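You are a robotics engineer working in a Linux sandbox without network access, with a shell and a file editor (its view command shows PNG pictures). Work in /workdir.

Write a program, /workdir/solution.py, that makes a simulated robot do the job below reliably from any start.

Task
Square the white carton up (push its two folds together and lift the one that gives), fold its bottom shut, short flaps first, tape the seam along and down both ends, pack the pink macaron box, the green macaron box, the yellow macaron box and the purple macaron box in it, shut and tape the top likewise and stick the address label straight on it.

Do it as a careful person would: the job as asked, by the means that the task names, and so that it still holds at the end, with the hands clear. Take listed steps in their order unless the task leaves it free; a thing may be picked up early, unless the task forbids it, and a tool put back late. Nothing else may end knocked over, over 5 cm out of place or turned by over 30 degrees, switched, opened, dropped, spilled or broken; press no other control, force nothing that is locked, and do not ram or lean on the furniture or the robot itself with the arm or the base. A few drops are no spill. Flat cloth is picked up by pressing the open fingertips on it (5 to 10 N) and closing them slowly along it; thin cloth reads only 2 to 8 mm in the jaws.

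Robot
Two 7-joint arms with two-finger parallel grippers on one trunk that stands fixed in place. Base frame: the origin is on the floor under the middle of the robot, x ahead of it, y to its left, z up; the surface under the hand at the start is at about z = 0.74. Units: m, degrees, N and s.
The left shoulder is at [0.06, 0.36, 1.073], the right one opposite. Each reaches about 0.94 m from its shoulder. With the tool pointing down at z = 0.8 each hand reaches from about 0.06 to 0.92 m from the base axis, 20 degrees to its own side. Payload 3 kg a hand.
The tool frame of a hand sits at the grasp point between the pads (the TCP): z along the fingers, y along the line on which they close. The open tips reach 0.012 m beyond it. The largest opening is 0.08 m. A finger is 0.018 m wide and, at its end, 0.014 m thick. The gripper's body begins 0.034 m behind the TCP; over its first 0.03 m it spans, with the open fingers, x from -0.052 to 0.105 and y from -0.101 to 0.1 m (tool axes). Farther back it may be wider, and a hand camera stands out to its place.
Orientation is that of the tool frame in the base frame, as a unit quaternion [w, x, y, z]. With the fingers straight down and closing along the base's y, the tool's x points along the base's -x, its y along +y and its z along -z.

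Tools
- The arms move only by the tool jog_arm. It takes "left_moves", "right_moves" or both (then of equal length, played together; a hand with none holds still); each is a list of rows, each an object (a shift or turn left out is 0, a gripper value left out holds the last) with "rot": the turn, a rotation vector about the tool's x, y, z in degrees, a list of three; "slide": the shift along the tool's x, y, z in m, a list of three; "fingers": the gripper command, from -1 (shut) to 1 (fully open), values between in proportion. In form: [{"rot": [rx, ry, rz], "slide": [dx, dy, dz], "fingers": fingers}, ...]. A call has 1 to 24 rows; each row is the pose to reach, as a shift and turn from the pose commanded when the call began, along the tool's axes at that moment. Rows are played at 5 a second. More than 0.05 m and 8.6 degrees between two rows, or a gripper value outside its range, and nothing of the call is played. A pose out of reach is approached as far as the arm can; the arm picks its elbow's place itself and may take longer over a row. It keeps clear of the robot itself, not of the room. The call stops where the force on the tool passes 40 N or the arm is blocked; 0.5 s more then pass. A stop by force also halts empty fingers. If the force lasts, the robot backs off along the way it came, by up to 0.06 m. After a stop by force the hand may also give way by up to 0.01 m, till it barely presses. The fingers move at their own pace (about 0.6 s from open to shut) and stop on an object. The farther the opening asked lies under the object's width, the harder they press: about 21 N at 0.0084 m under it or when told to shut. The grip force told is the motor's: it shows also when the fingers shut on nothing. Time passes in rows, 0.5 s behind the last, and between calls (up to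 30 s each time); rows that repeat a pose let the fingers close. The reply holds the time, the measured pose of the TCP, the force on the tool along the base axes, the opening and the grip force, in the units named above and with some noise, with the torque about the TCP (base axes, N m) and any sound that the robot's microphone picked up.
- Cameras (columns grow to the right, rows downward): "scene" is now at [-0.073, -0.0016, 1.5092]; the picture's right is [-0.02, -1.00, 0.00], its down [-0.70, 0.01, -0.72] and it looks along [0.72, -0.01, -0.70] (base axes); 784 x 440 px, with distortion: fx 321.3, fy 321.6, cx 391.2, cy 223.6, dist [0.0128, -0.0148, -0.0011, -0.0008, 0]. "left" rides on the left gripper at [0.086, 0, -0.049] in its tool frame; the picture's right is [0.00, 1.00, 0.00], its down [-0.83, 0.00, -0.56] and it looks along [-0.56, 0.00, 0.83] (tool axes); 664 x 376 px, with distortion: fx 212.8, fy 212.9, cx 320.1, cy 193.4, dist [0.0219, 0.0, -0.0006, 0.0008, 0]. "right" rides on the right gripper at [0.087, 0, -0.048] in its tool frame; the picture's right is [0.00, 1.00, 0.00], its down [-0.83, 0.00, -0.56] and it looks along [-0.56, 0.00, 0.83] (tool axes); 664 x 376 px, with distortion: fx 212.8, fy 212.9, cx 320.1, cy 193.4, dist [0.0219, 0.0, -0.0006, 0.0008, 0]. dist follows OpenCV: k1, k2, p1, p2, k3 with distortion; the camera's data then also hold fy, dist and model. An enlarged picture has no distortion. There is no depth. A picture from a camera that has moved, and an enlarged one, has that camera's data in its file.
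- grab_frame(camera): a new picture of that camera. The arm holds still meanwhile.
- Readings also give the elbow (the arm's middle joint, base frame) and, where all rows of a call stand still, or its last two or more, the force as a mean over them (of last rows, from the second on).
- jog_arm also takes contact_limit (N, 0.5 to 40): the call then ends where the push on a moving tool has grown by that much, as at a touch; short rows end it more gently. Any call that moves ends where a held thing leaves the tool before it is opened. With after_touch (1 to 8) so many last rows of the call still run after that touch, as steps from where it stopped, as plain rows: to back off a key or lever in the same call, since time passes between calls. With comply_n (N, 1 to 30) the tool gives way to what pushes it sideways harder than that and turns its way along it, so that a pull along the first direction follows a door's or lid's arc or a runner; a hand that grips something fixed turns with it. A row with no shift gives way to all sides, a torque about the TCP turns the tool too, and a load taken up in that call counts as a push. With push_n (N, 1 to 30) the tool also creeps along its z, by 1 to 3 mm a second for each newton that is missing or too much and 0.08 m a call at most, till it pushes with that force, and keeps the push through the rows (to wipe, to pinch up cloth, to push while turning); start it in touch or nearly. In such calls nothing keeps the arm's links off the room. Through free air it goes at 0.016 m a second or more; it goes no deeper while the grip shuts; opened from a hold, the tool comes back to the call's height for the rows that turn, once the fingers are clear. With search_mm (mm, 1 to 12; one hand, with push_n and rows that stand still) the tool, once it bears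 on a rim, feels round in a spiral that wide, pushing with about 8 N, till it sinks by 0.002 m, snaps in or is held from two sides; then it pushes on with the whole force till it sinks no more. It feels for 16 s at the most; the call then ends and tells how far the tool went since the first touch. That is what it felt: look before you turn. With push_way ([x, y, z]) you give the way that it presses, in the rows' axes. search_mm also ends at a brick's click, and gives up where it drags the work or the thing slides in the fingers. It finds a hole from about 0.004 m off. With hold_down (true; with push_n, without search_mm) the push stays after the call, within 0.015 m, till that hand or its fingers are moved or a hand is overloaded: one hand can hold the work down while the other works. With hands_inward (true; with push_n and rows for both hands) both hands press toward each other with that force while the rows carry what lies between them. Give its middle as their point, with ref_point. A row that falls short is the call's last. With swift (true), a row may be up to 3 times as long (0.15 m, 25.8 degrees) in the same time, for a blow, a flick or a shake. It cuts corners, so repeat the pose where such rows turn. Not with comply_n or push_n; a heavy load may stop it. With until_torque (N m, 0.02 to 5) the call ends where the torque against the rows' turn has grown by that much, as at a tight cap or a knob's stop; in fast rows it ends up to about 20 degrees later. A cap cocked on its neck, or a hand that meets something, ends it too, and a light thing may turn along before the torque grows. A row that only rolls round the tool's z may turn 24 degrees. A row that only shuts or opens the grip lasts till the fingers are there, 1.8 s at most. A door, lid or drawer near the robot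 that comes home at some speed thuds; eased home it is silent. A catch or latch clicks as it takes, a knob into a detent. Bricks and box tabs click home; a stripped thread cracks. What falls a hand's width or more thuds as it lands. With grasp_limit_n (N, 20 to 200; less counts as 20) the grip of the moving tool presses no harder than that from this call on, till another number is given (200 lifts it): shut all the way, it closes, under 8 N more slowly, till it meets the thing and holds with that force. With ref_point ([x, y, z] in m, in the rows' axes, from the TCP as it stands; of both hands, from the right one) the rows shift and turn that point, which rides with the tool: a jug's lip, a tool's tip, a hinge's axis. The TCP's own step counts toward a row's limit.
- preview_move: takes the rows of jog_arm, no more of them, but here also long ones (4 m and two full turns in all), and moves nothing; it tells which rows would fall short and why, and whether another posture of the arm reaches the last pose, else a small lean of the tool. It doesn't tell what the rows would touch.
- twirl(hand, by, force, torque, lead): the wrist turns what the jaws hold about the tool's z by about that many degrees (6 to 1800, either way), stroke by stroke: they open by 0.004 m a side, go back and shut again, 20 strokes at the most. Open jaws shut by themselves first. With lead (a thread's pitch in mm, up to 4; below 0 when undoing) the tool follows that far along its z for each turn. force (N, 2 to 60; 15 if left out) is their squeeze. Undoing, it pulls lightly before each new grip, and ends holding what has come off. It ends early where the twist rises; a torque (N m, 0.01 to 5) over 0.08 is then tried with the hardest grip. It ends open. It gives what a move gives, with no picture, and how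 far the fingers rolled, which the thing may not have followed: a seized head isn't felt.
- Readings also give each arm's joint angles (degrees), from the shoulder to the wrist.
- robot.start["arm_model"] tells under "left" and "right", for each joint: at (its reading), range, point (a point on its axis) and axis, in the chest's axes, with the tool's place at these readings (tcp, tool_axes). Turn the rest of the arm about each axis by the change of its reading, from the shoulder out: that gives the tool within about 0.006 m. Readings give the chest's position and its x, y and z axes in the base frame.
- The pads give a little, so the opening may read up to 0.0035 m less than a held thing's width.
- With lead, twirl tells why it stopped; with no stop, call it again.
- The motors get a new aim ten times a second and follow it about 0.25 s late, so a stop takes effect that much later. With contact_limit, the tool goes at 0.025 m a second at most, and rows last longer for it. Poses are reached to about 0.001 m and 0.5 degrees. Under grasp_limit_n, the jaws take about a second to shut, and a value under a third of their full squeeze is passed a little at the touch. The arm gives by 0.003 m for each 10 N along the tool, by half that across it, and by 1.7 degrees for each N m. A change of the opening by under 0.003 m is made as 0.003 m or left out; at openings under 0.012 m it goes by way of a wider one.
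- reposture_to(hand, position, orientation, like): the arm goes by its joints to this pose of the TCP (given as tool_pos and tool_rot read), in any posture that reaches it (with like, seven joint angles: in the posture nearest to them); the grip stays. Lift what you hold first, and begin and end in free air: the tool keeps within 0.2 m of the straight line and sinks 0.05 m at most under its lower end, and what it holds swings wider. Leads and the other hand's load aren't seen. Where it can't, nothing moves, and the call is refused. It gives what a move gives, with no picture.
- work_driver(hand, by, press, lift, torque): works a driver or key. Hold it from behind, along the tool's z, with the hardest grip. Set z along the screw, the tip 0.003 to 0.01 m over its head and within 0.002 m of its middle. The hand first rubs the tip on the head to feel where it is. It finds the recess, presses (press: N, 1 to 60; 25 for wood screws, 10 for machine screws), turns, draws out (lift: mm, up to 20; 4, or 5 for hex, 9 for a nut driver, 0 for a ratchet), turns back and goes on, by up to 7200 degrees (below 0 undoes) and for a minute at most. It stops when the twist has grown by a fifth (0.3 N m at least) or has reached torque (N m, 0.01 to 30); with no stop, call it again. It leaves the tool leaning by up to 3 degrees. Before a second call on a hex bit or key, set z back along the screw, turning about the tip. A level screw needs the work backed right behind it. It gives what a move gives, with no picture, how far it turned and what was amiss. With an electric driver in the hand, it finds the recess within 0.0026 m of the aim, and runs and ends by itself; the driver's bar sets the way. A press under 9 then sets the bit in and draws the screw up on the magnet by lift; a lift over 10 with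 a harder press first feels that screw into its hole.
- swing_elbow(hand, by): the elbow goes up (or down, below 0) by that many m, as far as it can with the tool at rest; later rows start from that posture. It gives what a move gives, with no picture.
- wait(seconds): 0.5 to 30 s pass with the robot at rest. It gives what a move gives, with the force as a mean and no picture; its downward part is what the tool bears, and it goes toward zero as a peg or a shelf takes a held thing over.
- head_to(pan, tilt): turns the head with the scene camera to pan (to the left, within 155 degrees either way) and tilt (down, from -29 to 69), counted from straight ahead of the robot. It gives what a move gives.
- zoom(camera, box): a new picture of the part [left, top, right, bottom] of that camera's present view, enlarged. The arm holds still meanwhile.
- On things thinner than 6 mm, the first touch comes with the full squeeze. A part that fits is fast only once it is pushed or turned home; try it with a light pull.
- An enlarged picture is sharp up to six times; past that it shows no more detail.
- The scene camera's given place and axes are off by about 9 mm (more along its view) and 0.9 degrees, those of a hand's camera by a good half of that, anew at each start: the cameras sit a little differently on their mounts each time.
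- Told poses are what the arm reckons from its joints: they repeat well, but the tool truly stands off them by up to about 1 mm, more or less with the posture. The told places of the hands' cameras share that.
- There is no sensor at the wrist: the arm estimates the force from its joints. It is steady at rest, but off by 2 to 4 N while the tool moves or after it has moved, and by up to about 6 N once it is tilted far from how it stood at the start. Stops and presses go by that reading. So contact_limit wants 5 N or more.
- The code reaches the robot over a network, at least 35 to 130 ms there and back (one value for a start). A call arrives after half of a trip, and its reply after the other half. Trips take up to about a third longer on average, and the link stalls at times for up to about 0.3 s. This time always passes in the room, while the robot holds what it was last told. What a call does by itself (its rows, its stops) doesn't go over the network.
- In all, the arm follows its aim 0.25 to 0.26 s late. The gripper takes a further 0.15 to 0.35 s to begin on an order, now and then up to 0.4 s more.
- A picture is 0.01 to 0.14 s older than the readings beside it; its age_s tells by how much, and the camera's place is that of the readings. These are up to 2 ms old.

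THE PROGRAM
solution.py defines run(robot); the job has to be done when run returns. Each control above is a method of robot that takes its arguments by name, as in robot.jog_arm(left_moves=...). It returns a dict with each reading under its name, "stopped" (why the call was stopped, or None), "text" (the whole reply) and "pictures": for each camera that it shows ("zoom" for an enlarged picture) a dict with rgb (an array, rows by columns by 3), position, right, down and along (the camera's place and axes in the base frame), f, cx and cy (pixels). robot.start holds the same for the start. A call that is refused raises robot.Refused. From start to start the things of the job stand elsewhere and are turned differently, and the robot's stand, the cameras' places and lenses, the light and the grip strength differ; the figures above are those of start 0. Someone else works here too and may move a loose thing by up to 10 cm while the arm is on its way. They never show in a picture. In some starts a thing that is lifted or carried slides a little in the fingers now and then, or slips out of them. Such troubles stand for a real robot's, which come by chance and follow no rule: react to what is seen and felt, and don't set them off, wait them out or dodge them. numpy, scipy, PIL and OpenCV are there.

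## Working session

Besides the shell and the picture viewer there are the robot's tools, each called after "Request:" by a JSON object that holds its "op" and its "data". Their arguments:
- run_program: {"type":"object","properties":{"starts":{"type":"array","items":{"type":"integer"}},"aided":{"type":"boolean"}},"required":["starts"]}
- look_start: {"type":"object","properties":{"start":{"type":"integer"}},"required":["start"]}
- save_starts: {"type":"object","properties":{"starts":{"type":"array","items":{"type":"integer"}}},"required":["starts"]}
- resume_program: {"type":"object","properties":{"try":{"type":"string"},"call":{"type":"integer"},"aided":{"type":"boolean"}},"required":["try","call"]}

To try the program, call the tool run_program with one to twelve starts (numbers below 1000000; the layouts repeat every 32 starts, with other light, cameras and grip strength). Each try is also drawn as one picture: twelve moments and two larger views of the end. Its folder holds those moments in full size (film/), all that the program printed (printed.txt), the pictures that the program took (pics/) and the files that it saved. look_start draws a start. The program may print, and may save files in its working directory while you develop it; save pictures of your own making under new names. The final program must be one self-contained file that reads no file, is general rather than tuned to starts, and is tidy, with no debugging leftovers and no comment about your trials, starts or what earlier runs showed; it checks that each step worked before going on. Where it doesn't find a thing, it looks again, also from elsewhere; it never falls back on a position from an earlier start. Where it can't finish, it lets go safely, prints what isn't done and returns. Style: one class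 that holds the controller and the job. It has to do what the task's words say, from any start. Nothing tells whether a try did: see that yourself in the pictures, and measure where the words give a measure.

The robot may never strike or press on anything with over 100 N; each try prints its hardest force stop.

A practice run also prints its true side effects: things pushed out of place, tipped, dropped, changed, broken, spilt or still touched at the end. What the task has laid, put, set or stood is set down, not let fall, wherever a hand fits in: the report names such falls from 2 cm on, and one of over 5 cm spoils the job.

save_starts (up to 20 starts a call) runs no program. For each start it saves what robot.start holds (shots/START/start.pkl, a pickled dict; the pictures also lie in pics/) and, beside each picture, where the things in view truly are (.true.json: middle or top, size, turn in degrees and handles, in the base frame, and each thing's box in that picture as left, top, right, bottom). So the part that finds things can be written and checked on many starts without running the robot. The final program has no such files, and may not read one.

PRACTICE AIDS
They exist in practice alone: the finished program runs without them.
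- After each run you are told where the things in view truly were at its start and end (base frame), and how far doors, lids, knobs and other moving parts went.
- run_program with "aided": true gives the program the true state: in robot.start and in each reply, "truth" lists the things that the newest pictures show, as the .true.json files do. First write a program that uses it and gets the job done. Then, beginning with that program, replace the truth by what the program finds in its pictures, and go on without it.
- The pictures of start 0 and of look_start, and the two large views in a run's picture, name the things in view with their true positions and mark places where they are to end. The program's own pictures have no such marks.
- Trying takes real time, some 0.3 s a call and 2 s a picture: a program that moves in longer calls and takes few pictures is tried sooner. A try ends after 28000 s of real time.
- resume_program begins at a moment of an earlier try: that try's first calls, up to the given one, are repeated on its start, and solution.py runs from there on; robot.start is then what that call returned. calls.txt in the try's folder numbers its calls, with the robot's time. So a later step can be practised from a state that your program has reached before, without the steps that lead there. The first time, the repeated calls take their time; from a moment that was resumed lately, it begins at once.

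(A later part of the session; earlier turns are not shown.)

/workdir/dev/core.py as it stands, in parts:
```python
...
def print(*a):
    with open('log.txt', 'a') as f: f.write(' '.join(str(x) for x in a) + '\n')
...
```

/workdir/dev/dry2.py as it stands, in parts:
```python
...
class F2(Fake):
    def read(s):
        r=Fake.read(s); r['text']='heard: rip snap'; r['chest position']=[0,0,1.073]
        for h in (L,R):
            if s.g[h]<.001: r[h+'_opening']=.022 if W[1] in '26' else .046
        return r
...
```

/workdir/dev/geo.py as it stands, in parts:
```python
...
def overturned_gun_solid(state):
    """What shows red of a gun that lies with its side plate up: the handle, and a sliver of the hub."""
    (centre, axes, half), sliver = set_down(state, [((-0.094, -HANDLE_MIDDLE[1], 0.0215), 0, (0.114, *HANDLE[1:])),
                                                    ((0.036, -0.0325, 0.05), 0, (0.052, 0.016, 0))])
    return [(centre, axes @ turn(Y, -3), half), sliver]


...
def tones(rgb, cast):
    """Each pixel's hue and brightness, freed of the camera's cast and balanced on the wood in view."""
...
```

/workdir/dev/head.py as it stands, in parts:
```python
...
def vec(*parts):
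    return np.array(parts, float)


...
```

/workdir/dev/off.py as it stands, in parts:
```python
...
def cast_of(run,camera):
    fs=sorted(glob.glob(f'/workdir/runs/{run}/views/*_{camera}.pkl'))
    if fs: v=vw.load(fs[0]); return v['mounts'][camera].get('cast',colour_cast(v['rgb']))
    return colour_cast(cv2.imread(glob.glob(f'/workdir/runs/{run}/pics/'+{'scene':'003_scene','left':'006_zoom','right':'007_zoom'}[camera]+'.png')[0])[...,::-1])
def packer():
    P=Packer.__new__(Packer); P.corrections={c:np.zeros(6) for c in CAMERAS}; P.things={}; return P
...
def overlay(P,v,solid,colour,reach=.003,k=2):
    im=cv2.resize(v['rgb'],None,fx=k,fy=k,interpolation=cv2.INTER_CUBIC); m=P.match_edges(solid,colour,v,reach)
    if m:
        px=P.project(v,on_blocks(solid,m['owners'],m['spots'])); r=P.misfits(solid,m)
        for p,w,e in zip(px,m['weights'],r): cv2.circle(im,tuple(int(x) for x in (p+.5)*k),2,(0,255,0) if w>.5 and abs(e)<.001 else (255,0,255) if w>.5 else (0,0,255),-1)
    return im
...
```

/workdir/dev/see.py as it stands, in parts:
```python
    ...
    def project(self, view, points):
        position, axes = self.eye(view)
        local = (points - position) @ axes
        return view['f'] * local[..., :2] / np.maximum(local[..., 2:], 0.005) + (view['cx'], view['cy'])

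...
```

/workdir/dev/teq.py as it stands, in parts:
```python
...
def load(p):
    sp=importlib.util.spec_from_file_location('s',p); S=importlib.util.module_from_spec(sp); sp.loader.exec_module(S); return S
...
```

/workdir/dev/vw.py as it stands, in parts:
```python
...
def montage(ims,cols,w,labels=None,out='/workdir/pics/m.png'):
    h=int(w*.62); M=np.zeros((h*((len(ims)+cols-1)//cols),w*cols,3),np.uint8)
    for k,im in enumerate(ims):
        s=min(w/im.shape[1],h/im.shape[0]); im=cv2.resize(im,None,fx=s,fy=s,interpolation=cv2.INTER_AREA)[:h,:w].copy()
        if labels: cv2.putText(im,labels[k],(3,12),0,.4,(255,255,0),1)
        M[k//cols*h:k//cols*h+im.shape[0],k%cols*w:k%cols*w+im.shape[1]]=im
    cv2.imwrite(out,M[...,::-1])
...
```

```bash
cd /workdir/runs; for n in 256 258 264 276; do echo "== $n"; grep -h "INJECT\|RETRIEVED\|DRAW\|RIGHT gun\|fallen gun\|STOP stopped in row.*passed its\|blocked" 049_start$n/log.txt | sed 's/  */ /g; s/array//g; s/ 0\. *0\. / /; s/np.float64//g; s/home.*//' | cut -c1-130 | uniq | head -24; done
```

```text
== 256
INJECT 1 use_gun 0.87
 fallen gun [ 0.616 -0.181 199.774 90. ] 0.50 ([0.61, -0.16, 0.767], -162.0, 176)
 DRAW gun [ 0.062 -0.078 0. ] (-90, 0) 
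 fallen gun [ 0.614 -0.178 198.088 90. ] 0.51 ([0.61, -0.16, 0.767], -162.0, 176)
 fallen gun [ 0.653 -0.212 224.239 180. ] 0.66 ([0.653, -0.209, 0.767], -136.0, 176)
 DRAW gun [ 0.025 -0.028 0. ] (-90, 0) 
 fallen gun [ 0.665 -0.224 224.282 90. ] 0.52 ([0.653, -0.209, 0.767], -136.0, 176)
 fallen gun [ 0.673 -0.228 229.708 180. ] 0.68 ([0.672, -0.225, 0.767], -131.0, 176)
 DRAW gun [ 0.025 -0.011 0. ] (-90, 0) 
 fallen gun [ 0.685 -0.238 229.639 90. ] 0.51 ([0.672, -0.225, 0.767], -131.0, 176)
 fallen gun [ 0.706 -0.232 226.593 180. ] 0.68 ([0.699, -0.234, 0.769], -130.0, 180)
 RIGHT gun ((5.684341886080802e-17), ([-133.4066, -183.3534])) 
 fallen gun [ 0.706 -0.231 226.404 180. ] 0.68 ([0.699, -0.234, 0.769], -130.0, 180)
 RIGHT gun (0, ([-133.5957, -183.3534])) 
 fallen gun [ 0.706 -0.232 226.772 180. ] 0.67 ([0.699, -0.234, 0.769], -130.0, 180)
 RIGHT gun (0, ([-133.228 , -183.3534])) 
 fallen gun [ 0.706 -0.232 226.758 180. ] 0.64 ([0.699, -0.234, 0.769], -130.0, 180)
 RIGHT gun (0, ([-133.2424, -183.3534])) 
 fallen gun [ 0.706 -0.232 226.484 180. ] 0.69 ([0.699, -0.234, 0.769], -130.0, 180)
 RIGHT gun ((1.1368683772161603e-16), ([-133.5155, -183.3534])) 
 fallen gun [ 0.706 -0.232 226.809 180. ] 0.64 ([0.699, -0.234, 0.769], -130.0, 180)
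 RIGHT gun ((5.684341886080802e-17), ([-133.1912, -183.3534])) 
 t0 = s.readings['time']; super().retrieve_gun(); log('RETRIEVED in %.0f s' % (s.readings['time'] - t0))
== 258
INJECT 1 lift_gun 0.98
#107 t209 lift_gun:1157<use_gun:1276 l F[-2 1 7] R[645 -307 996] F[4 -1 0] o80 T[0.1 0.4 0.3] heard: thud STOP stopped in row 1 (l
 fallen gun [ 0.659 -0.065 46.921 180. ] 0.55 None
 RIGHT gun (0, ([-133.0792, 0.4351])) 
 fallen gun [ 0.665 -0.061 45.627 180. ] 0.48 ([0.66, -0.066, 0.767], 46.0, 176)
 fallen gun [ 0.666 -0.256 1.273] 0.97 ([0.663, -0.255, 0.769], 1.0, 0)
RETRIEVED in 73 s
INJECT 2 use_gun 0.7
 fallen gun [ 0.711 -0.274 159.859 180. ] 0.57 ([0.709, -0.272, 0.767], 159.0, 176)
 DRAW gun [-0.084 0.019 0. ] (-90, 0) 
 fallen gun [ 0.702 -0.289 159.84 90. ] 0.47 ([0.709, -0.272, 0.767], 159.0, 176)
 fallen gun [ 0.632 -0.258 159.622 180. ] 0.61 ([0.63, -0.256, 0.767], 159.0, 176)
 RIGHT gun (0, ([-20.3784, 0.4351])) 
 fallen gun [ 0.624 -0.256 159.087 180. ] 0.31 ([0.63, -0.256, 0.767], 159.0, 176)
 fallen gun [ 0.632 -0.258 159.613 180. ] 0.58 ([0.63, -0.256, 0.767], 159.0, 176)
 RIGHT gun (0, ([-20.387 , 0.4351])) 
 fallen gun [ 0.628 -0.257 158.981 180. ] 0.32 ([0.63, -0.256, 0.767], 159.0, 176)
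 fallen gun [ 0.632 -0.258 159.603 180. ] 0.60 ([0.63, -0.256, 0.767], 159.0, 176)
 RIGHT gun (0, ([-20.3967, 0.4351])) 
 fallen gun [ 0.624 -0.256 159.146 180. ] 0.32 ([0.63, -0.256, 0.767], 159.0, 176)
 fallen gun [ 0.632 -0.258 159.587 180. ] 0.59 ([0.63, -0.256, 0.767], 159.0, 176)
 RIGHT gun ((5.684341886080802e-17), ([-20.4132, 0.4351])) 
 fallen gun [ 0.624 -0.256 159.033 180. ] 0.31 ([0.63, -0.256, 0.767], 159.0, 176)
 fallen gun [ 0.632 -0.258 159.591 180. ] 0.57 ([0.63, -0.256, 0.767], 159.0, 176)
== 264
INJECT 1 put_down 0.69
 fallen gun [ 0.628 -0.335 -24.346] 0.99 ([0.628, -0.333, 0.769], -24.0, 0)
RETRIEVED in 0 s
INJECT 2 use_gun 0.55
 fallen gun [ 0.727 -0.326 215.082 180. ] 0.62 ([0.728, -0.322, 0.767], -145.0, 176)
 DRAW gun [-0.107 0.091 0. ] (-90, 0) 
 fallen gun [ 0.738 -0.338 214.955 90. ] 0.52 ([0.728, -0.322, 0.767], -145.0, 176)
 fallen gun [ 0.685 -0.33 173.427 90. ] 0.53 ([0.688, -0.31, 0.767], 172.0, 176)
 DRAW gun [-0.045 0.096 0. ] (-90, 0) 
 fallen gun [ 0.683 -0.33 173.345 90. ] 0.50 ([0.688, -0.31, 0.767], 172.0, 176)
 fallen gun [ 0.653 -0.234 166.716 90. ] 0.53 ([0.657, -0.216, 0.767], 167.0, 176)
 DRAW gun [-0.012 -0.101 0. ] (-90, 0) 
 fallen gun [ 0.656 -0.218 166.684 180. ] 0.55 ([0.657, -0.216, 0.767], 167.0, 176)
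 fallen gun [ 0.644 -0.296 200.29 90. ] 0.52 ([0.638, -0.274, 0.767], -162.0, 176)
 DRAW gun [ 0.097 -0.059 0. ] (-90, 0) 
 fallen gun [ 0.641 -0.291 197.717 90. ] 0.54 ([0.638, -0.274, 0.767], -162.0, 176)
 fallen gun [ 0.661 -0.278 212.175 180. ] 0.61 ([0.662, -0.275, 0.767], -148.0, 176)
 RIGHT gun (0, ([-147.8248, -195.5544])) 
 fallen gun [ 0.661 -0.278 212.107 180. ] 0.60 ([0.662, -0.275, 0.767], -148.0, 176)
 RIGHT gun (0, ([-147.8931, -195.5544])) 
 fallen gun [ 0.661 -0.278 212.065 180. ] 0.62 ([0.662, -0.275, 0.767], -148.0, 176)
 RIGHT gun ((5.684341886080802e-17), ([-147.9355, -195.5544])) 
 fallen gun [ 0.661 -0.281 213.645 180. ] 0.64 ([0.662, -0.275, 0.767], -148.0, 176)
 RIGHT gun (0, ([-146.3553, -195.5544])) 
== 276
INJECT 1 use_gun 0.26
 fallen gun [ 0.713 -0.307 177.444 90. ] 0.44 ([0.71, -0.292, 0.767], 178.0, 176)
 fallen gun [ 0.71 -0.312 180.068 90. ] 0.44 ([0.71, -0.292, 0.767], 178.0, 176)
 fallen gun [ 0.712 -0.308 177.948 90. ] 0.39 ([0.71, -0.292, 0.767], 178.0, 176)
 fallen gun [ 0.711 -0.308 177.938 90. ] 0.53 ([0.71, -0.292, 0.767], 178.0, 176)
 DRAW gun [-0.142 0.096 0. ] (-90, 0) 
 fallen gun [ 0.711 -0.313 179.9 90. ] 0.50 ([0.71, -0.292, 0.767], 178.0, 176)
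 fallen gun [ 0.583 -0.203 173.931 180. ] 0.57 ([0.582, -0.2, 0.767], 173.0, 176)
 DRAW gun [-0.033 -0.09 0. ] (-90, 0) 
 fallen gun [ 0.583 -0.203 173.745 180. ] 0.57 ([0.582, -0.2, 0.767], 173.0, 176)
 fallen gun [ 0.552 -0.285 194.626 90. ] 0.52 ([0.546, -0.263, 0.767], -168.0, 176)
 DRAW gun [-0.002 0.093 0. ] (-90, 0) 
 fallen gun [ 0.546 -0.266 192.866 180. ] 0.56 ([0.546, -0.263, 0.767], -168.0, 176)
 fallen gun [ 0.554 -0.194 193.371 90. ] 0.54 ([0.549, -0.173, 0.767], -169.0, 176)
 DRAW gun [-0.005 -0.098 0. ] (-90, 0) 
 fallen gun [ 0.554 -0.191 191.835 90. ] 0.53 ([0.549, -0.173, 0.767], -169.0, 176)
 fallen gun [ 0.538 -0.251 215.017 180. ] 0.61 ([0.536, -0.245, 0.767], -147.0, 176)
 RIGHT gun (0, ([-144.9828, -167.1735])) 
 fallen gun [ 0.538 -0.251 215.017 180. ] 0.58 ([0.536, -0.245, 0.767], -147.0, 176)
 RIGHT gun (0, ([-144.9835, -167.1735])) 
 fallen gun [ 0.539 -0.253 215.734 180. ] 0.57 ([0.536, -0.245, 0.767], -147.0, 176)
 RIGHT gun ((5.684341886080802e-17), ([-144.2662, -167.1735])) 
 fallen gun [ 0.538 -0.251 215.076 180. ] 0.58 ([0.536, -0.245, 0.767], -147.0, 176)
 RIGHT gun (0, ([-144.9237, -167.1735])) 
```

```bash
cd /workdir/dev; cat > t52.py <<'E'
exec(open('off.py').read())
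ims=[];labs=[];ALLV=[]
for r in sorted(x.split('/')[-1] for x in glob.glob('/workdir/runs/049_start*'))+['047_start209','047_start217','047_start198','047_start210','047_start215']:
    seen=set()
    for f in sorted(glob.glob(f'/workdir/runs/{r}/views/*_scene.pkl')):
        v=vw.load(f); t=v['truth'].get('red tape gun')
        if v['tag']=='sight gun' and t and 'red tape gun' in v['fresh'] and v['n']>60 and (k:=(round(t['centre'][0],2),round(t['centre'][1],2),t['yaw']//5)) not in seen:
            seen.add(k); v['tones']=tones(v['rgb'],cast_of(r,'scene')); v['t']=t; v['run']=r; ALLV.append(v)
pickle.dump(ALLV,open('/tmp/gunviews.pkl','wb'))
print(len(ALLV),[(v['run'][-3:],int(v['t']['yaw']),v['t']['tilt']) for v in ALLV])
for v in [v for v in ALLV if v['t']['tilt']>170][::3][:12]:
    P=packer(); P.corrections=v['corrections']; t=v['t']; st=vec(*t['centre'][:2],t['yaw'])
    im=overlay(P,v,overturned_gun_solid(st),'red',k=1); c=P.project(v,vec(*t['centre'])).astype(int); w=int(v['f']*.19/np.linalg.norm(v['position']-t['centre']))
    im=np.pad(im,((w,w),(w,w),(0,0)))[c[1]+w//3:c[1]+2*w-w//3,c[0]:c[0]+2*w]; ims.append(im); labs.append(f"{v['run'][4:]} {v['n']} {t['yaw']}")
vw.montage(ims,4,440,labs)
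E
python3 t52.py
```

```text
52 [('252', 147, 176), ('252', 146, 176), ('256', -162, 176), ('256', -136, 176), ('256', -131, 176), ('256', -130, 180), ('257', 29, 0), ('257', 29, 0), ('258', 1, 0), ('258', 159, 176), ('258', 159, 176), ('264', -24, 0), ('264', -145, 176), ('264', 172, 176), ('264', 167, 176), ('264', -162, 176), ('264', -148, 176), ('265', 22, 176), ('265', 23, 176), ('265', 11, 0), ('265', -109, 0), ('265', -107, 0), ('265', -107, 0), ('265', -118, 0), ('265', -116, 0), ('268', -170, 0), ('268', -2, 0), ('268', -133, 0), ('268', -130, 0), ('268', -130, 0), ('269', -113, 176), ('269', -117, 176), ('269', -117, 176), ('273', 179, 176), ('273', 178, 176), ('273', 164, 176), ('276', 178, 176), ('276', 173, 176), ('276', -168, 176), ('276', -169, 176), ('276', -147, 176), ('285', 6, 176), ('285', 6, 176), ('285', -3, 176), ('209', 51, 176), ('209', 3, 0), ('217', 3, 0), ('217', -3, 177), ('198', 2, 0), ('198', -3, 90), ('210', -17, 149), ('215', -15, 90)]
```

View /workdir/pics/m.png

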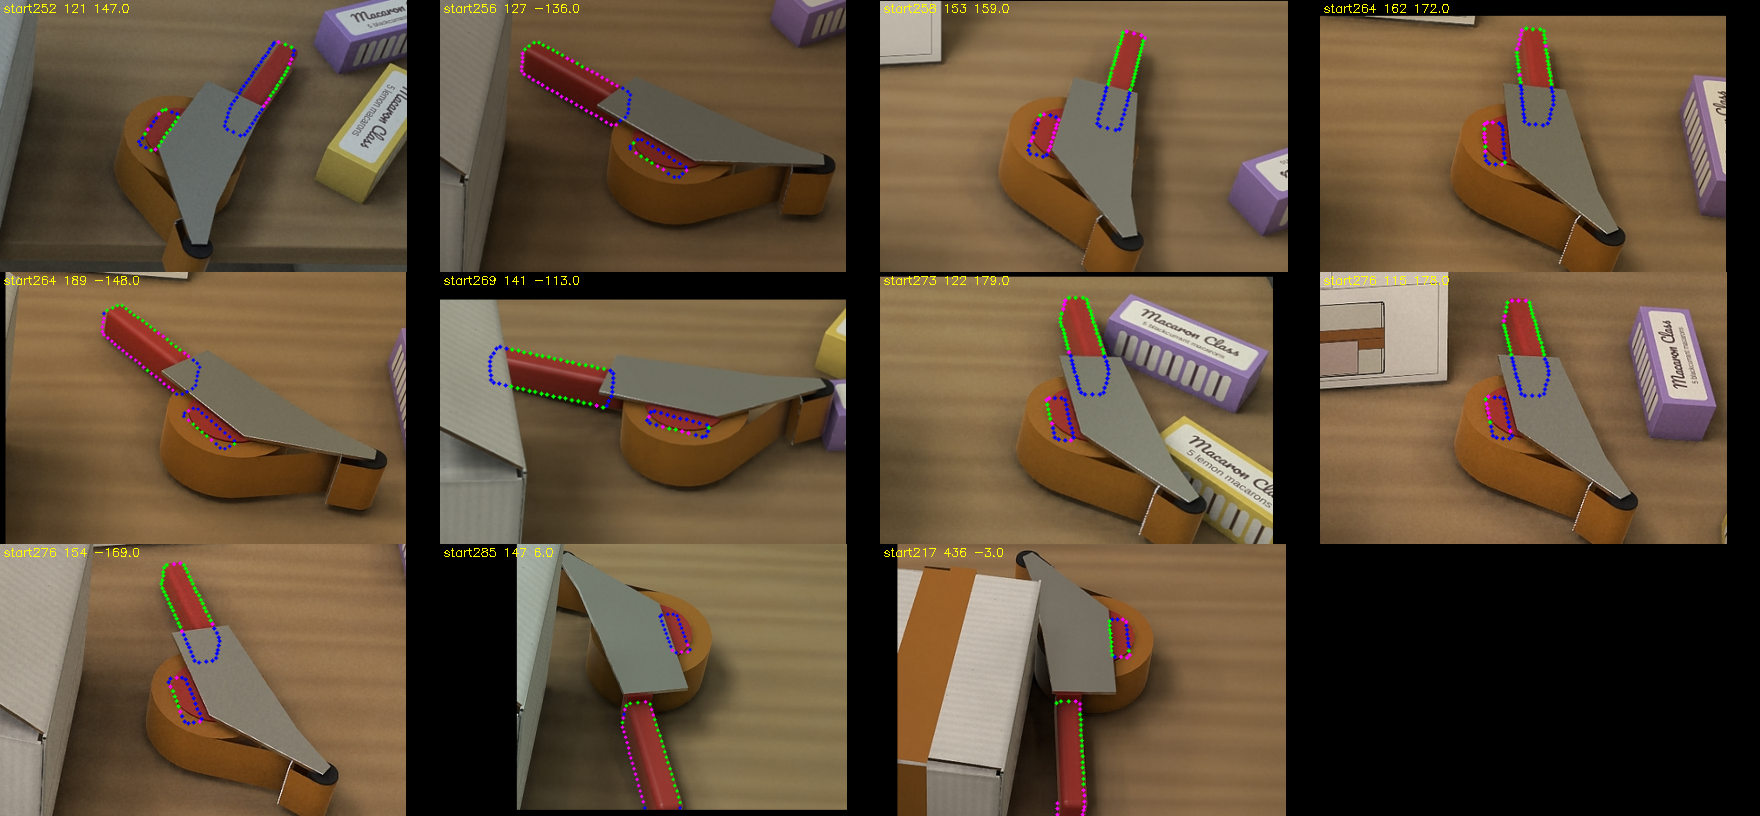

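```bash
cd /workdir && wc -l dev/*.py && ls runs | tail -15
```

```text
   170 dev/core.py
   156 dev/ctl.py
   147 dev/dbg.py
    65 dev/dry.py
    61 dev/dry2.py
    20 dev/dry3.py
    13 dev/dry4.py
    24 dev/dry5.py
    24 dev/e1.py
    32 dev/e10.py
    38 dev/e11.py
    30 dev/e12.py
    26 dev/e13.py
    28 dev/e14.py
    25 dev/e15.py
    36 dev/e16.py
    19 dev/e17.py
    23 dev/e18.py
    21 dev/e2.py
    13 dev/e3.py
    13 dev/e4.py
    46 dev/e5.py
    78 dev/e6.py
    52 dev/e7.py
     4 dev/e8.py
    31 dev/e9.py
    11 dev/el.py
     7 dev/elmax.py
   285 dev/find.py
   156 dev/geo.py
   118 dev/head.py
    59 dev/ik.py
  1001 dev/job.py
    14 dev/lay.py
     5 dev/ld.py
    15 dev/lint.py
    13 dev/mk.py
    17 dev/mont.py
    61 dev/off.py
     9 dev/pv.py
   121 dev/see.py
    26 dev/see0.py
    15 dev/shares.py
    14 dev/t1.py
    21 dev/t10.py
    15 dev/t11.py
    13 dev/t12.py
    16 dev/t13.py
    10 dev/t14.py
    15 dev/t15.py
    16 dev/t16.py
    11 dev/t17.py
    22 dev/t18.py
    10 dev/t19.py
    40 dev/t2.py
    31 dev/t20.py
    16 dev/t21.py
    18 dev/t22.py
    17 dev/t23.py
     3 dev/t24.py
    31 dev/t25.py
    16 dev/t26.py
    10 dev/t27.py
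     8 dev/t28.py
    14 dev/t29.py
    20 dev/t3.py
    18 dev/t30.py
    13 dev/t31.py
     5 dev/t32.py
    12 dev/t33.py
    14 dev/t34.py
     6 dev/t35.py
     9 dev/t36.py
    12 dev/t37.py
    12 dev/t38.py
    15 dev/t39.py
    14 dev/t4.py
     7 dev/t40.py
    15 dev/t41.py
    16 dev/t42.py
    12 dev/t43.py
    10 dev/t44.py
    15 dev/t45.py
    22 dev/t46.py
    18 dev/t47.py
    15 dev/t48.py
    12 dev/t49.py
    22 dev/t5.py
     9 dev/t50.py
    16 dev/t51.py
    15 dev/t52.py
    24 dev/t6.py
    14 dev/t7.py
    29 dev/t8.py
    18 dev/t9.py
    20 dev/teq.py
    17 dev/vw.py
     4 dev/x1.py
    20 dev/x2.py
    13 dev/x3.py
     8 dev/x4.py
    15 dev/x5.py
    20 dev/x6.py
    27 dev/x7.py
     8 dev/x8.py
    28 dev/x9.py
  4114 total
048_start252
048_start254
048_start255
049_start252
049_start256
049_start257
049_start258
049_start264
049_start265
049_start266
049_start268
049_start269
049_start273
049_start276
049_start285
```

```bash
cd /workdir/dev && cat find.py
```

```text
    def locate(self, look, views, guess, reach, spread=()):
        """The state of a thing within reach of a guess, and the share of its outline that the pictures bear out."""
        model, colour, yaws, fill = look
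        state = self.search(model, colour, guess, views, grid(*reach, 0.01), yaws, 0.012, fill)
        near_yaws = state[2] + np.arange(-9, 10, 3)
        state = self.search(model, colour, state, views, grid(0.02, 0.02, 0.004), near_yaws, 0.005, fill)
        return self.fit(model, colour, state, vec(0.02, 0.02, 10, *spread), views, (0.01, 0.006, 0.003, 0.002))

    def views_of(self, centre, reach, cameras, top=TABLE + 0.08):
        ring = outline(centre * [1, 1, 0], 0, reach)
        return [self.picture(camera, np.vstack([ring + Z * TABLE, ring + Z * top])) for camera in cameras]

    # ------------------------------------------------------------------ finding things

    def look_out(self, hands, middle, aside, bearing, height=0.38):
        """Takes hands to either side of a place, with their cameras at a bearing from them."""
        self.move(**{hand: [(middle + Y * aside * SIDE[hand] + Z * (TABLE + height),
                             leaning(heading(bearing * SIDE[hand]), 0), 0.08)] for hand in hands})

    def idle_hands(self):
        return [hand for hand in HANDS
                if np.linalg.norm(self.aim[hand][0] - self.park_pose(hand)[0]) < 0.02 and self.opening(hand) > 0.07]

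    def note_thing(self, name, state):
        self.things[name] = vec(*state[:2], 0), state[2]
        if name in self.fallen:
            centre, axes, _ = box_solid(state)[0]
            self.fallen[name] = centre[2] - TABLE - BOX[2] / 2, axes @ turn(Z, -state[2])

    def look_for(self, name, views, guess, reach):
        """A loose thing's state, and the share of it that shows. Once fallen, a box may lie askew on something."""
        flat, share = self.locate(LOOKS[name], views, guess, reach)
        if name not in self.fallen or share > 0.85:
            return flat, share
        if name == 'gun':
            return self.look_for_fallen_gun(views, guess, reach)
        to_eye = views[-1]['position'] - vec(*flat[:2], TABLE + BOX[2] / 2)
        guesses = [vec(*(flat[:2] + to_eye[:2] / to_eye[2] * lift), flat[2], lift, pitch, 0)
                   for lift, pitch in ((0.025, -20), (0.025, 20), (0.045, 0))]
        spread, reaches = vec(0.02, 0.02, 10, 0.015, 12, 10), (0.02, 0.012, 0.006, 0.003, 0.002)
        askew = surest(self.fit(box_solid, name, guess, spread, views, reaches) for guess in guesses)
        return askew if askew[1] > share + 0.1 and askew[0][3] > 0.004 else (flat, share)

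    def look_for_fallen_gun(self, views, guess, reach):
        """The gun may lie either way up and point anywhere. If neither way fits well, it counts as standing on edge."""
        finds = []
        for (model, roll, least), ahead in product(((gun_solid, 0, 0.7), (overturned_gun_solid, 180, 0.55)), (0, 180)):
            state, share = self.locate((model, 'red', range(ahead - 90, ahead + 90, 10), 0), views, guess, reach)
            axes = turn(Z, state[2]) @ turn(X, roll)
            disc = vec(*state[:2], GUN_LEVEL + 0.02) + axes @ GUN_ROLL + grid(0.045, 0.045, 0.01)
            if share < least:
                state[:2], roll = state[:2] + axes[:2, 1] * HANDLE_MIDDLE[1], 90
            finds.append((vec(*state, 0, 0, roll), share * min(1, self.colour_share(views, 'tape', disc) / 0.04)))
        return surest(finds)

    def scan_table(self, names):
        """Searches the whole table for things, from the head and with the parked hands, from place after place."""
        hands, finds = self.idle_hands(), {name: [] for name in names}
        for x, y, bearing, least in ((0.55, 0.38, 160, 0.55), (0.68, 0.3, 100, 0.45), (0.62, 0.4, 60, 0.25)):
            views = {hand: self.views_of(vec(0.68, 0.33 * SIDE[hand], 0), (0.27, 0.38), ['scene']) for hand in HANDS}
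            if hands:
                self.look_out(hands, X * x, y, bearing)
                for hand in hands:
                    views[hand].append(self.picture(hand))
                self.park(*hands)
            for name in list(finds):
                finds[name] += [self.look_for(name, views[hand], vec(0.68, lane * SIDE[hand], 0), (0.25, 0.17))
                                for hand in HANDS for lane in (0.16, 0.48)]
                state, share = surest(finds[name])
                if share > least:
                    self.note_thing(name, state)
                    del finds[name]
            if not finds:
                return
        self.require(False, 'these things are not to be seen: ' + ', '.join(finds))

    def sight(self, name, cameras, least):
        """Looks for a thing round its last place, and notes where it is if enough of it shows."""
        centre = self.things[name][0]
        views = self.views_of(centre, (0.22, 0.3) if name == 'flat' else (0.2, 0.2), cameras)
        state, share = self.look_for(name, views, centre, (0.12, 0.12))
        if share > least:
            self.note_thing(name, state)
        return share > least

    def find_thing(self, name, least=0.6):
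        if not self.sight(name, ['scene'], least):
            self.scan_table([name])

    def has_moved(self, name, hands, cameras=None):
        """Looks at a thing once more just before the hands go down to it."""
        centre, yaw = self.things[name]
        if not self.sight(name, cameras or hands, 0.38):
            self.park(*hands)
            self.scan_table([name])
            return True
        return np.linalg.norm(self.things[name][0] - centre) > 0.015 or abs(wrap(self.things[name][1] - yaw, 180)) > 8

    def calibrate(self, least):
        """Learns how the three cameras truly sit, from views of the flat carton; tells whether these agree.

        The hands' cameras err least, so the fit begins with the head's camera swung to see the carton where they do.
        """
        def model(state):
            self.corrections = dict(zip(CAMERAS, state[3:].reshape(3, 6)))
            return flat_solid(state)

        self.corrections, self.things['flat'] = dict.fromkeys(CAMERAS, np.zeros(6)), (vec(0.65, 0, 0), 0)
        self.find_thing('flat', least)
        centre = self.things['flat'][0]
        views = self.views_of(centre, (0.2, 0.25), CAMERAS)
        for ahead, *stance in ((0.055, 0.2, 40, 0.33), (-0.13, 0.15, 160, 0.33), (-0.03, 0.13, 110, 0.15)):
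            self.look_out(HANDS, centre + X * ahead, *stance)
            views += self.views_of(centre, (0.2, 0.25), HANDS)
        self.park()
        by_head, by_hands = (self.locate(LOOKS['flat'], some, centre, (0.1, 0.1))[0] for some in (views[:1], views[1:]))
        eye, axes = self.eye(views[0])
        swing = np.degrees(np.cross(*(unit(vec(*state[:2], TABLE) - eye) @ axes for state in (by_head, by_hands))))
        spread = np.concatenate([(0.05, 0.05, 10), np.repeat([0.007, 0.7, 0.004, 0.4, 0.004, 0.4], 3)])
        state, share = self.fit(model, 'white', np.pad(by_hands, (0, 18)), spread, views,
                                (0.025, 0.015, 0.008, 0.004, 0.002, 0.002), np.pad(swing, (6, 12)))
        self.note_thing('flat', state)
        return share > 0.6 and not self.has_moved('flat', HANDS, ['scene'])

    def measure_table(self):
        """Notes where the table's top begins, and where it ends on the right."""
        view, = self.views_of(vec(0.65, -0.3, 0), (0.35, 0.55), ['scene'])
        depths, sides = np.arange(0.28, 0.7, 0.004), np.arange(-0.85, -0.4, 0.004)
        points = np.array([[(x, y, TABLE) for y in np.arange(-0.45, 0.2, 0.01)] for x in depths])
        brightness = np.nan_to_num(sample(view['tones'], self.project(view, points))[..., 2], nan=9)
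        lights_up = np.quantile(brightness[4:] - brightness[:-4], 0.4, axis=1) > 0.15
        self.require(lights_up.any(), 'the table is not to be seen')
        self.table_edge = depths[4:][lights_up].min() + 0.004
        points = np.array([[(self.table_edge + x, y, TABLE) for x in np.arange(0.04, 0.5, 0.01)] for y in sides])
        wooden = self.colour_at(view, 'wood', points).mean(axis=1) > 0.35
        self.require(wooden.any(), 'the end of the table is not to be seen')
        self.table_side = sides[wooden].min()

    def measure_depth(self):
        """Notes how far back the middle of the table is bare."""
        view, = self.views_of(vec(0.8, 0, 0), (0.2, 0.2), ['scene'])
        depths = np.arange(0.7, 1, 0.004)
        points = np.array([[(x, y, TABLE) for y in np.arange(-0.12, 0.16, 0.01)] for x in depths])
        bare = self.colour_at(view, 'wood', points).mean(axis=1) > 0.75
        self.table_back = depths[bare].max(initial=self.table_edge + 0.4)

    def survey(self):
        self.park()
        self.call('head_to', pan=0, tilt=47)
        for camera in CAMERAS:
            self.note_camera(camera)
        self.require(any(map(self.calibrate, (0.25, 0.5, 1))), 'the cameras do not agree on the flat carton')
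        self.measure_table()
        self.measure_depth()
        self.scan_table(['gun', 'label', *BOXES])

    def sight_carton(self, flaps):
        """The state of the standing carton, if enough of it shows from where the cameras are."""
        look = lambda state: carton_solid(state, self.rim), 'white', self.yaw + np.arange(-24, 25, 8), 0
        self.carton_views = self.views_of(self.centre, (0.22, 0.22), CAMERAS, self.rim + FLAP)
        guess, spread = vec(*self.centre[:2], self.yaw, 0, *flaps), (3, 10, 10, 10, 10)
        state, share = surest(self.locate(look, self.carton_views, guess, (reach, reach), spread)
                              for reach in (0.02, 0.12))
        return state if share > 0.38 else None

    def find_carton(self, short, long):
        """Finds the standing carton; tells whether it is there with its short and long flaps at about these angles."""
        flaps, hands = vec(short, short, long, long), self.idle_hands()
        state = self.sight_carton(flaps)
        for ahead, bearing in ((0.04, 60), (-0.08, 130)):
            if state is None and hands:
                self.look_out(hands, self.centre + X * ahead, 0.26, bearing)
                state = self.sight_carton(flaps)
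                self.park(*hands)
        if state is None:
            return False
        self.centre, self.yaw = vec(*state[:2], 0), state[2]
        return np.abs(state[4:] - flaps).max() < 22

    def colour_share(self, views, colour, points):
        return np.max([self.colour_at(view, colour, np.array(points)) for view in views], axis=0).mean()

    def seam_is_taped(self):
        top = [self.on_carton(along, across, self.rim + CARD / 2)
               for along in np.linspace(-0.1, 0.1, 21) for across in (-0.01, 0.01)]
        end = [self.on_carton(-END_HINGE - CARD / 2, across, self.rim - down)
               for down in (0.012, 0.02, 0.028) for across in (-0.01, 0.01)]
        return all(self.colour_share(self.carton_views, 'tape', points) > 0.7 for points in (top, end))

    def box_is_inside(self, name):
        lids = [self.on_carton(along, across, TABLE + 2 * CARD + BOX[2])
                for along, across, _ in grid(LENGTH / 2, WIDTH / 2, 0.003)]
        return self.colour_share(self.carton_views, name, lids) > 0.025

    def find_stripe(self, views, place, slope):
        """The yaw, against the carton's, of a label near a place, judged by its red stripe; None if none shows."""
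        def stripe(state):
            return [(vec(state[0], state[1], state[3]), turn(Z, state[2]) @ turn(Y, state[4]), vec(*STRIPE, 0) / 2)]

        look = stripe, 'red', self.yaw + np.arange(-40, 41, 8), 0.008
        state, share = self.locate(look, views, vec(*place[:2], 0, place[2], slope), (0.06, 0.06), (0.004, 5))
        return state[2] - self.yaw if share > 0.25 else None

    # ------------------------------------------------------------------ holding things

    def take_hold(self, hand, name, grasp, squeeze):
        """Shuts the fingers on a box or the gun's handle, at a grasp (point, axes) in the thing's own frame."""
        middle, size = (HANDLE_MIDDLE, HANDLE) if name == 'gun' else (np.zeros(3), BOX)
        self.set_fingers(hand, 0, grasp_limit_n=squeeze)
        if abs(self.opening(hand) - size[1]) > 0.011:
            return False
        (position, axes), (point, tool) = self.aim[hand], grasp
        level = turn(Z, azimuth(axes @ tool.T @ X))
        self.held = dict(hand=hand, name=name, pose=(-tool.T @ point, tool.T), home=(position - level @ point, level),
                         middle=middle, size=size)
        state, share = self.seen_in_fingers()
        self.held['misjudged'] = np.clip(state, -SURE_WITHIN, SURE_WITHIN) * (share > 0.4)
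        return True

    def seen_in_fingers(self):
        """The held thing's shift and turn in the tool frame, as the hand's camera shows them, and how much shows."""
        held = self.held
        (position, axes), views = self.measured(held['hand']), [self.picture(held['hand'])]

        def block(state):
            centre, own_axes = displaced(held['pose'], state)
            return [(position + axes @ (centre + own_axes @ held['middle']), axes @ own_axes, held['size'] / 2)]

        spread, reaches = vec(1e-5, 0.002, 0.01, 1, 10, 1), (0.012, 0.008, 0.005, 0.003, 0.002, 0.001)
        return surest(self.fit(block, LOOKS[held['name']][1], vec(0, 0, 0, 0, pitch, 0), spread, views, reaches)
                      for pitch in (0, -16, 16))

    def still_holds(self):
        if self.held and self.opening(self.held['hand']) < self.held['size'][1] / 2:
            self.held = None
        return self.held is not None

    def allow_for_slip(self):
        """Follows the held thing if it has slid or swung between the pads; tells whether it sits nearly as it did."""
        self.require(self.still_holds(), 'a held thing slipped out of the fingers')
        state, share = self.seen_in_fingers()
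        slip = (state - self.held['misjudged']) * (SURE_WITHIN > 0)
        if share > 0.4 and (np.abs(slip) > 0.7 * SURE_WITHIN).any():
            self.held['pose'] = displaced(self.held['pose'], slip)
        return share > 0.4 and (np.abs(slip) <= 2.5 * SURE_WITHIN).all()

    def unless_dropped(self, work, *arguments):
        """Does work with a thing in the hand; tells whether it stayed there till it was let go."""
        name, hand = self.held['name'], self.held['hand']
        try:
            work(*arguments)
        except RuntimeError:
            if self.still_holds():
                raise
            self.things[name], self.fallen[name] = (self.aim[hand][0] * [1, 1, 0], self.things[name][1]), (0, np.eye(3))
            return False
        return True

    def holding(self, centre, own_axes):
        """The hand's pose that puts the held thing at a pose."""
        offset, axes_in_tool = self.held['pose']
        axes = own_axes @ axes_in_tool.T
        return centre - axes @ offset, axes, None

    def release(self, opening, back):
        hand = self.held['hand']
        self.set_fingers(hand, opening, hold=0.4)
        self.held = None
        self.move_one(hand, self.shifted(hand, -back * self.aim[hand][1][:, 2]), speed=0.06)

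    def put_down(self, centre, own_axes, lift):
        """Carries the held thing over a place on the table, and lowers it till it stands."""
        hand = self.held['hand']
        self.move_one(hand, *(self.hovering(hand, self.holding(centre, own_axes), height) for height in (lift, 0.09)),
                      speed=0.14, spin=35, gently=True)
        self.allow_for_slip()
        self.move_one(hand, self.holding(centre + Z * 0.035, own_axes), speed=0.05)
        standing = self.holding(centre - Z * 0.002, own_axes)
        for _ in range(3):
            self.move_one(hand, standing, contact_limit=8, may_stop=True)
            self.require(self.still_holds(), 'a held thing slipped out of the fingers')
            if self.aim[hand][0][2] < standing[0][2] + 0.008:
                break
        self.release(self.held['size'][1] + 0.03, 0.05)
```

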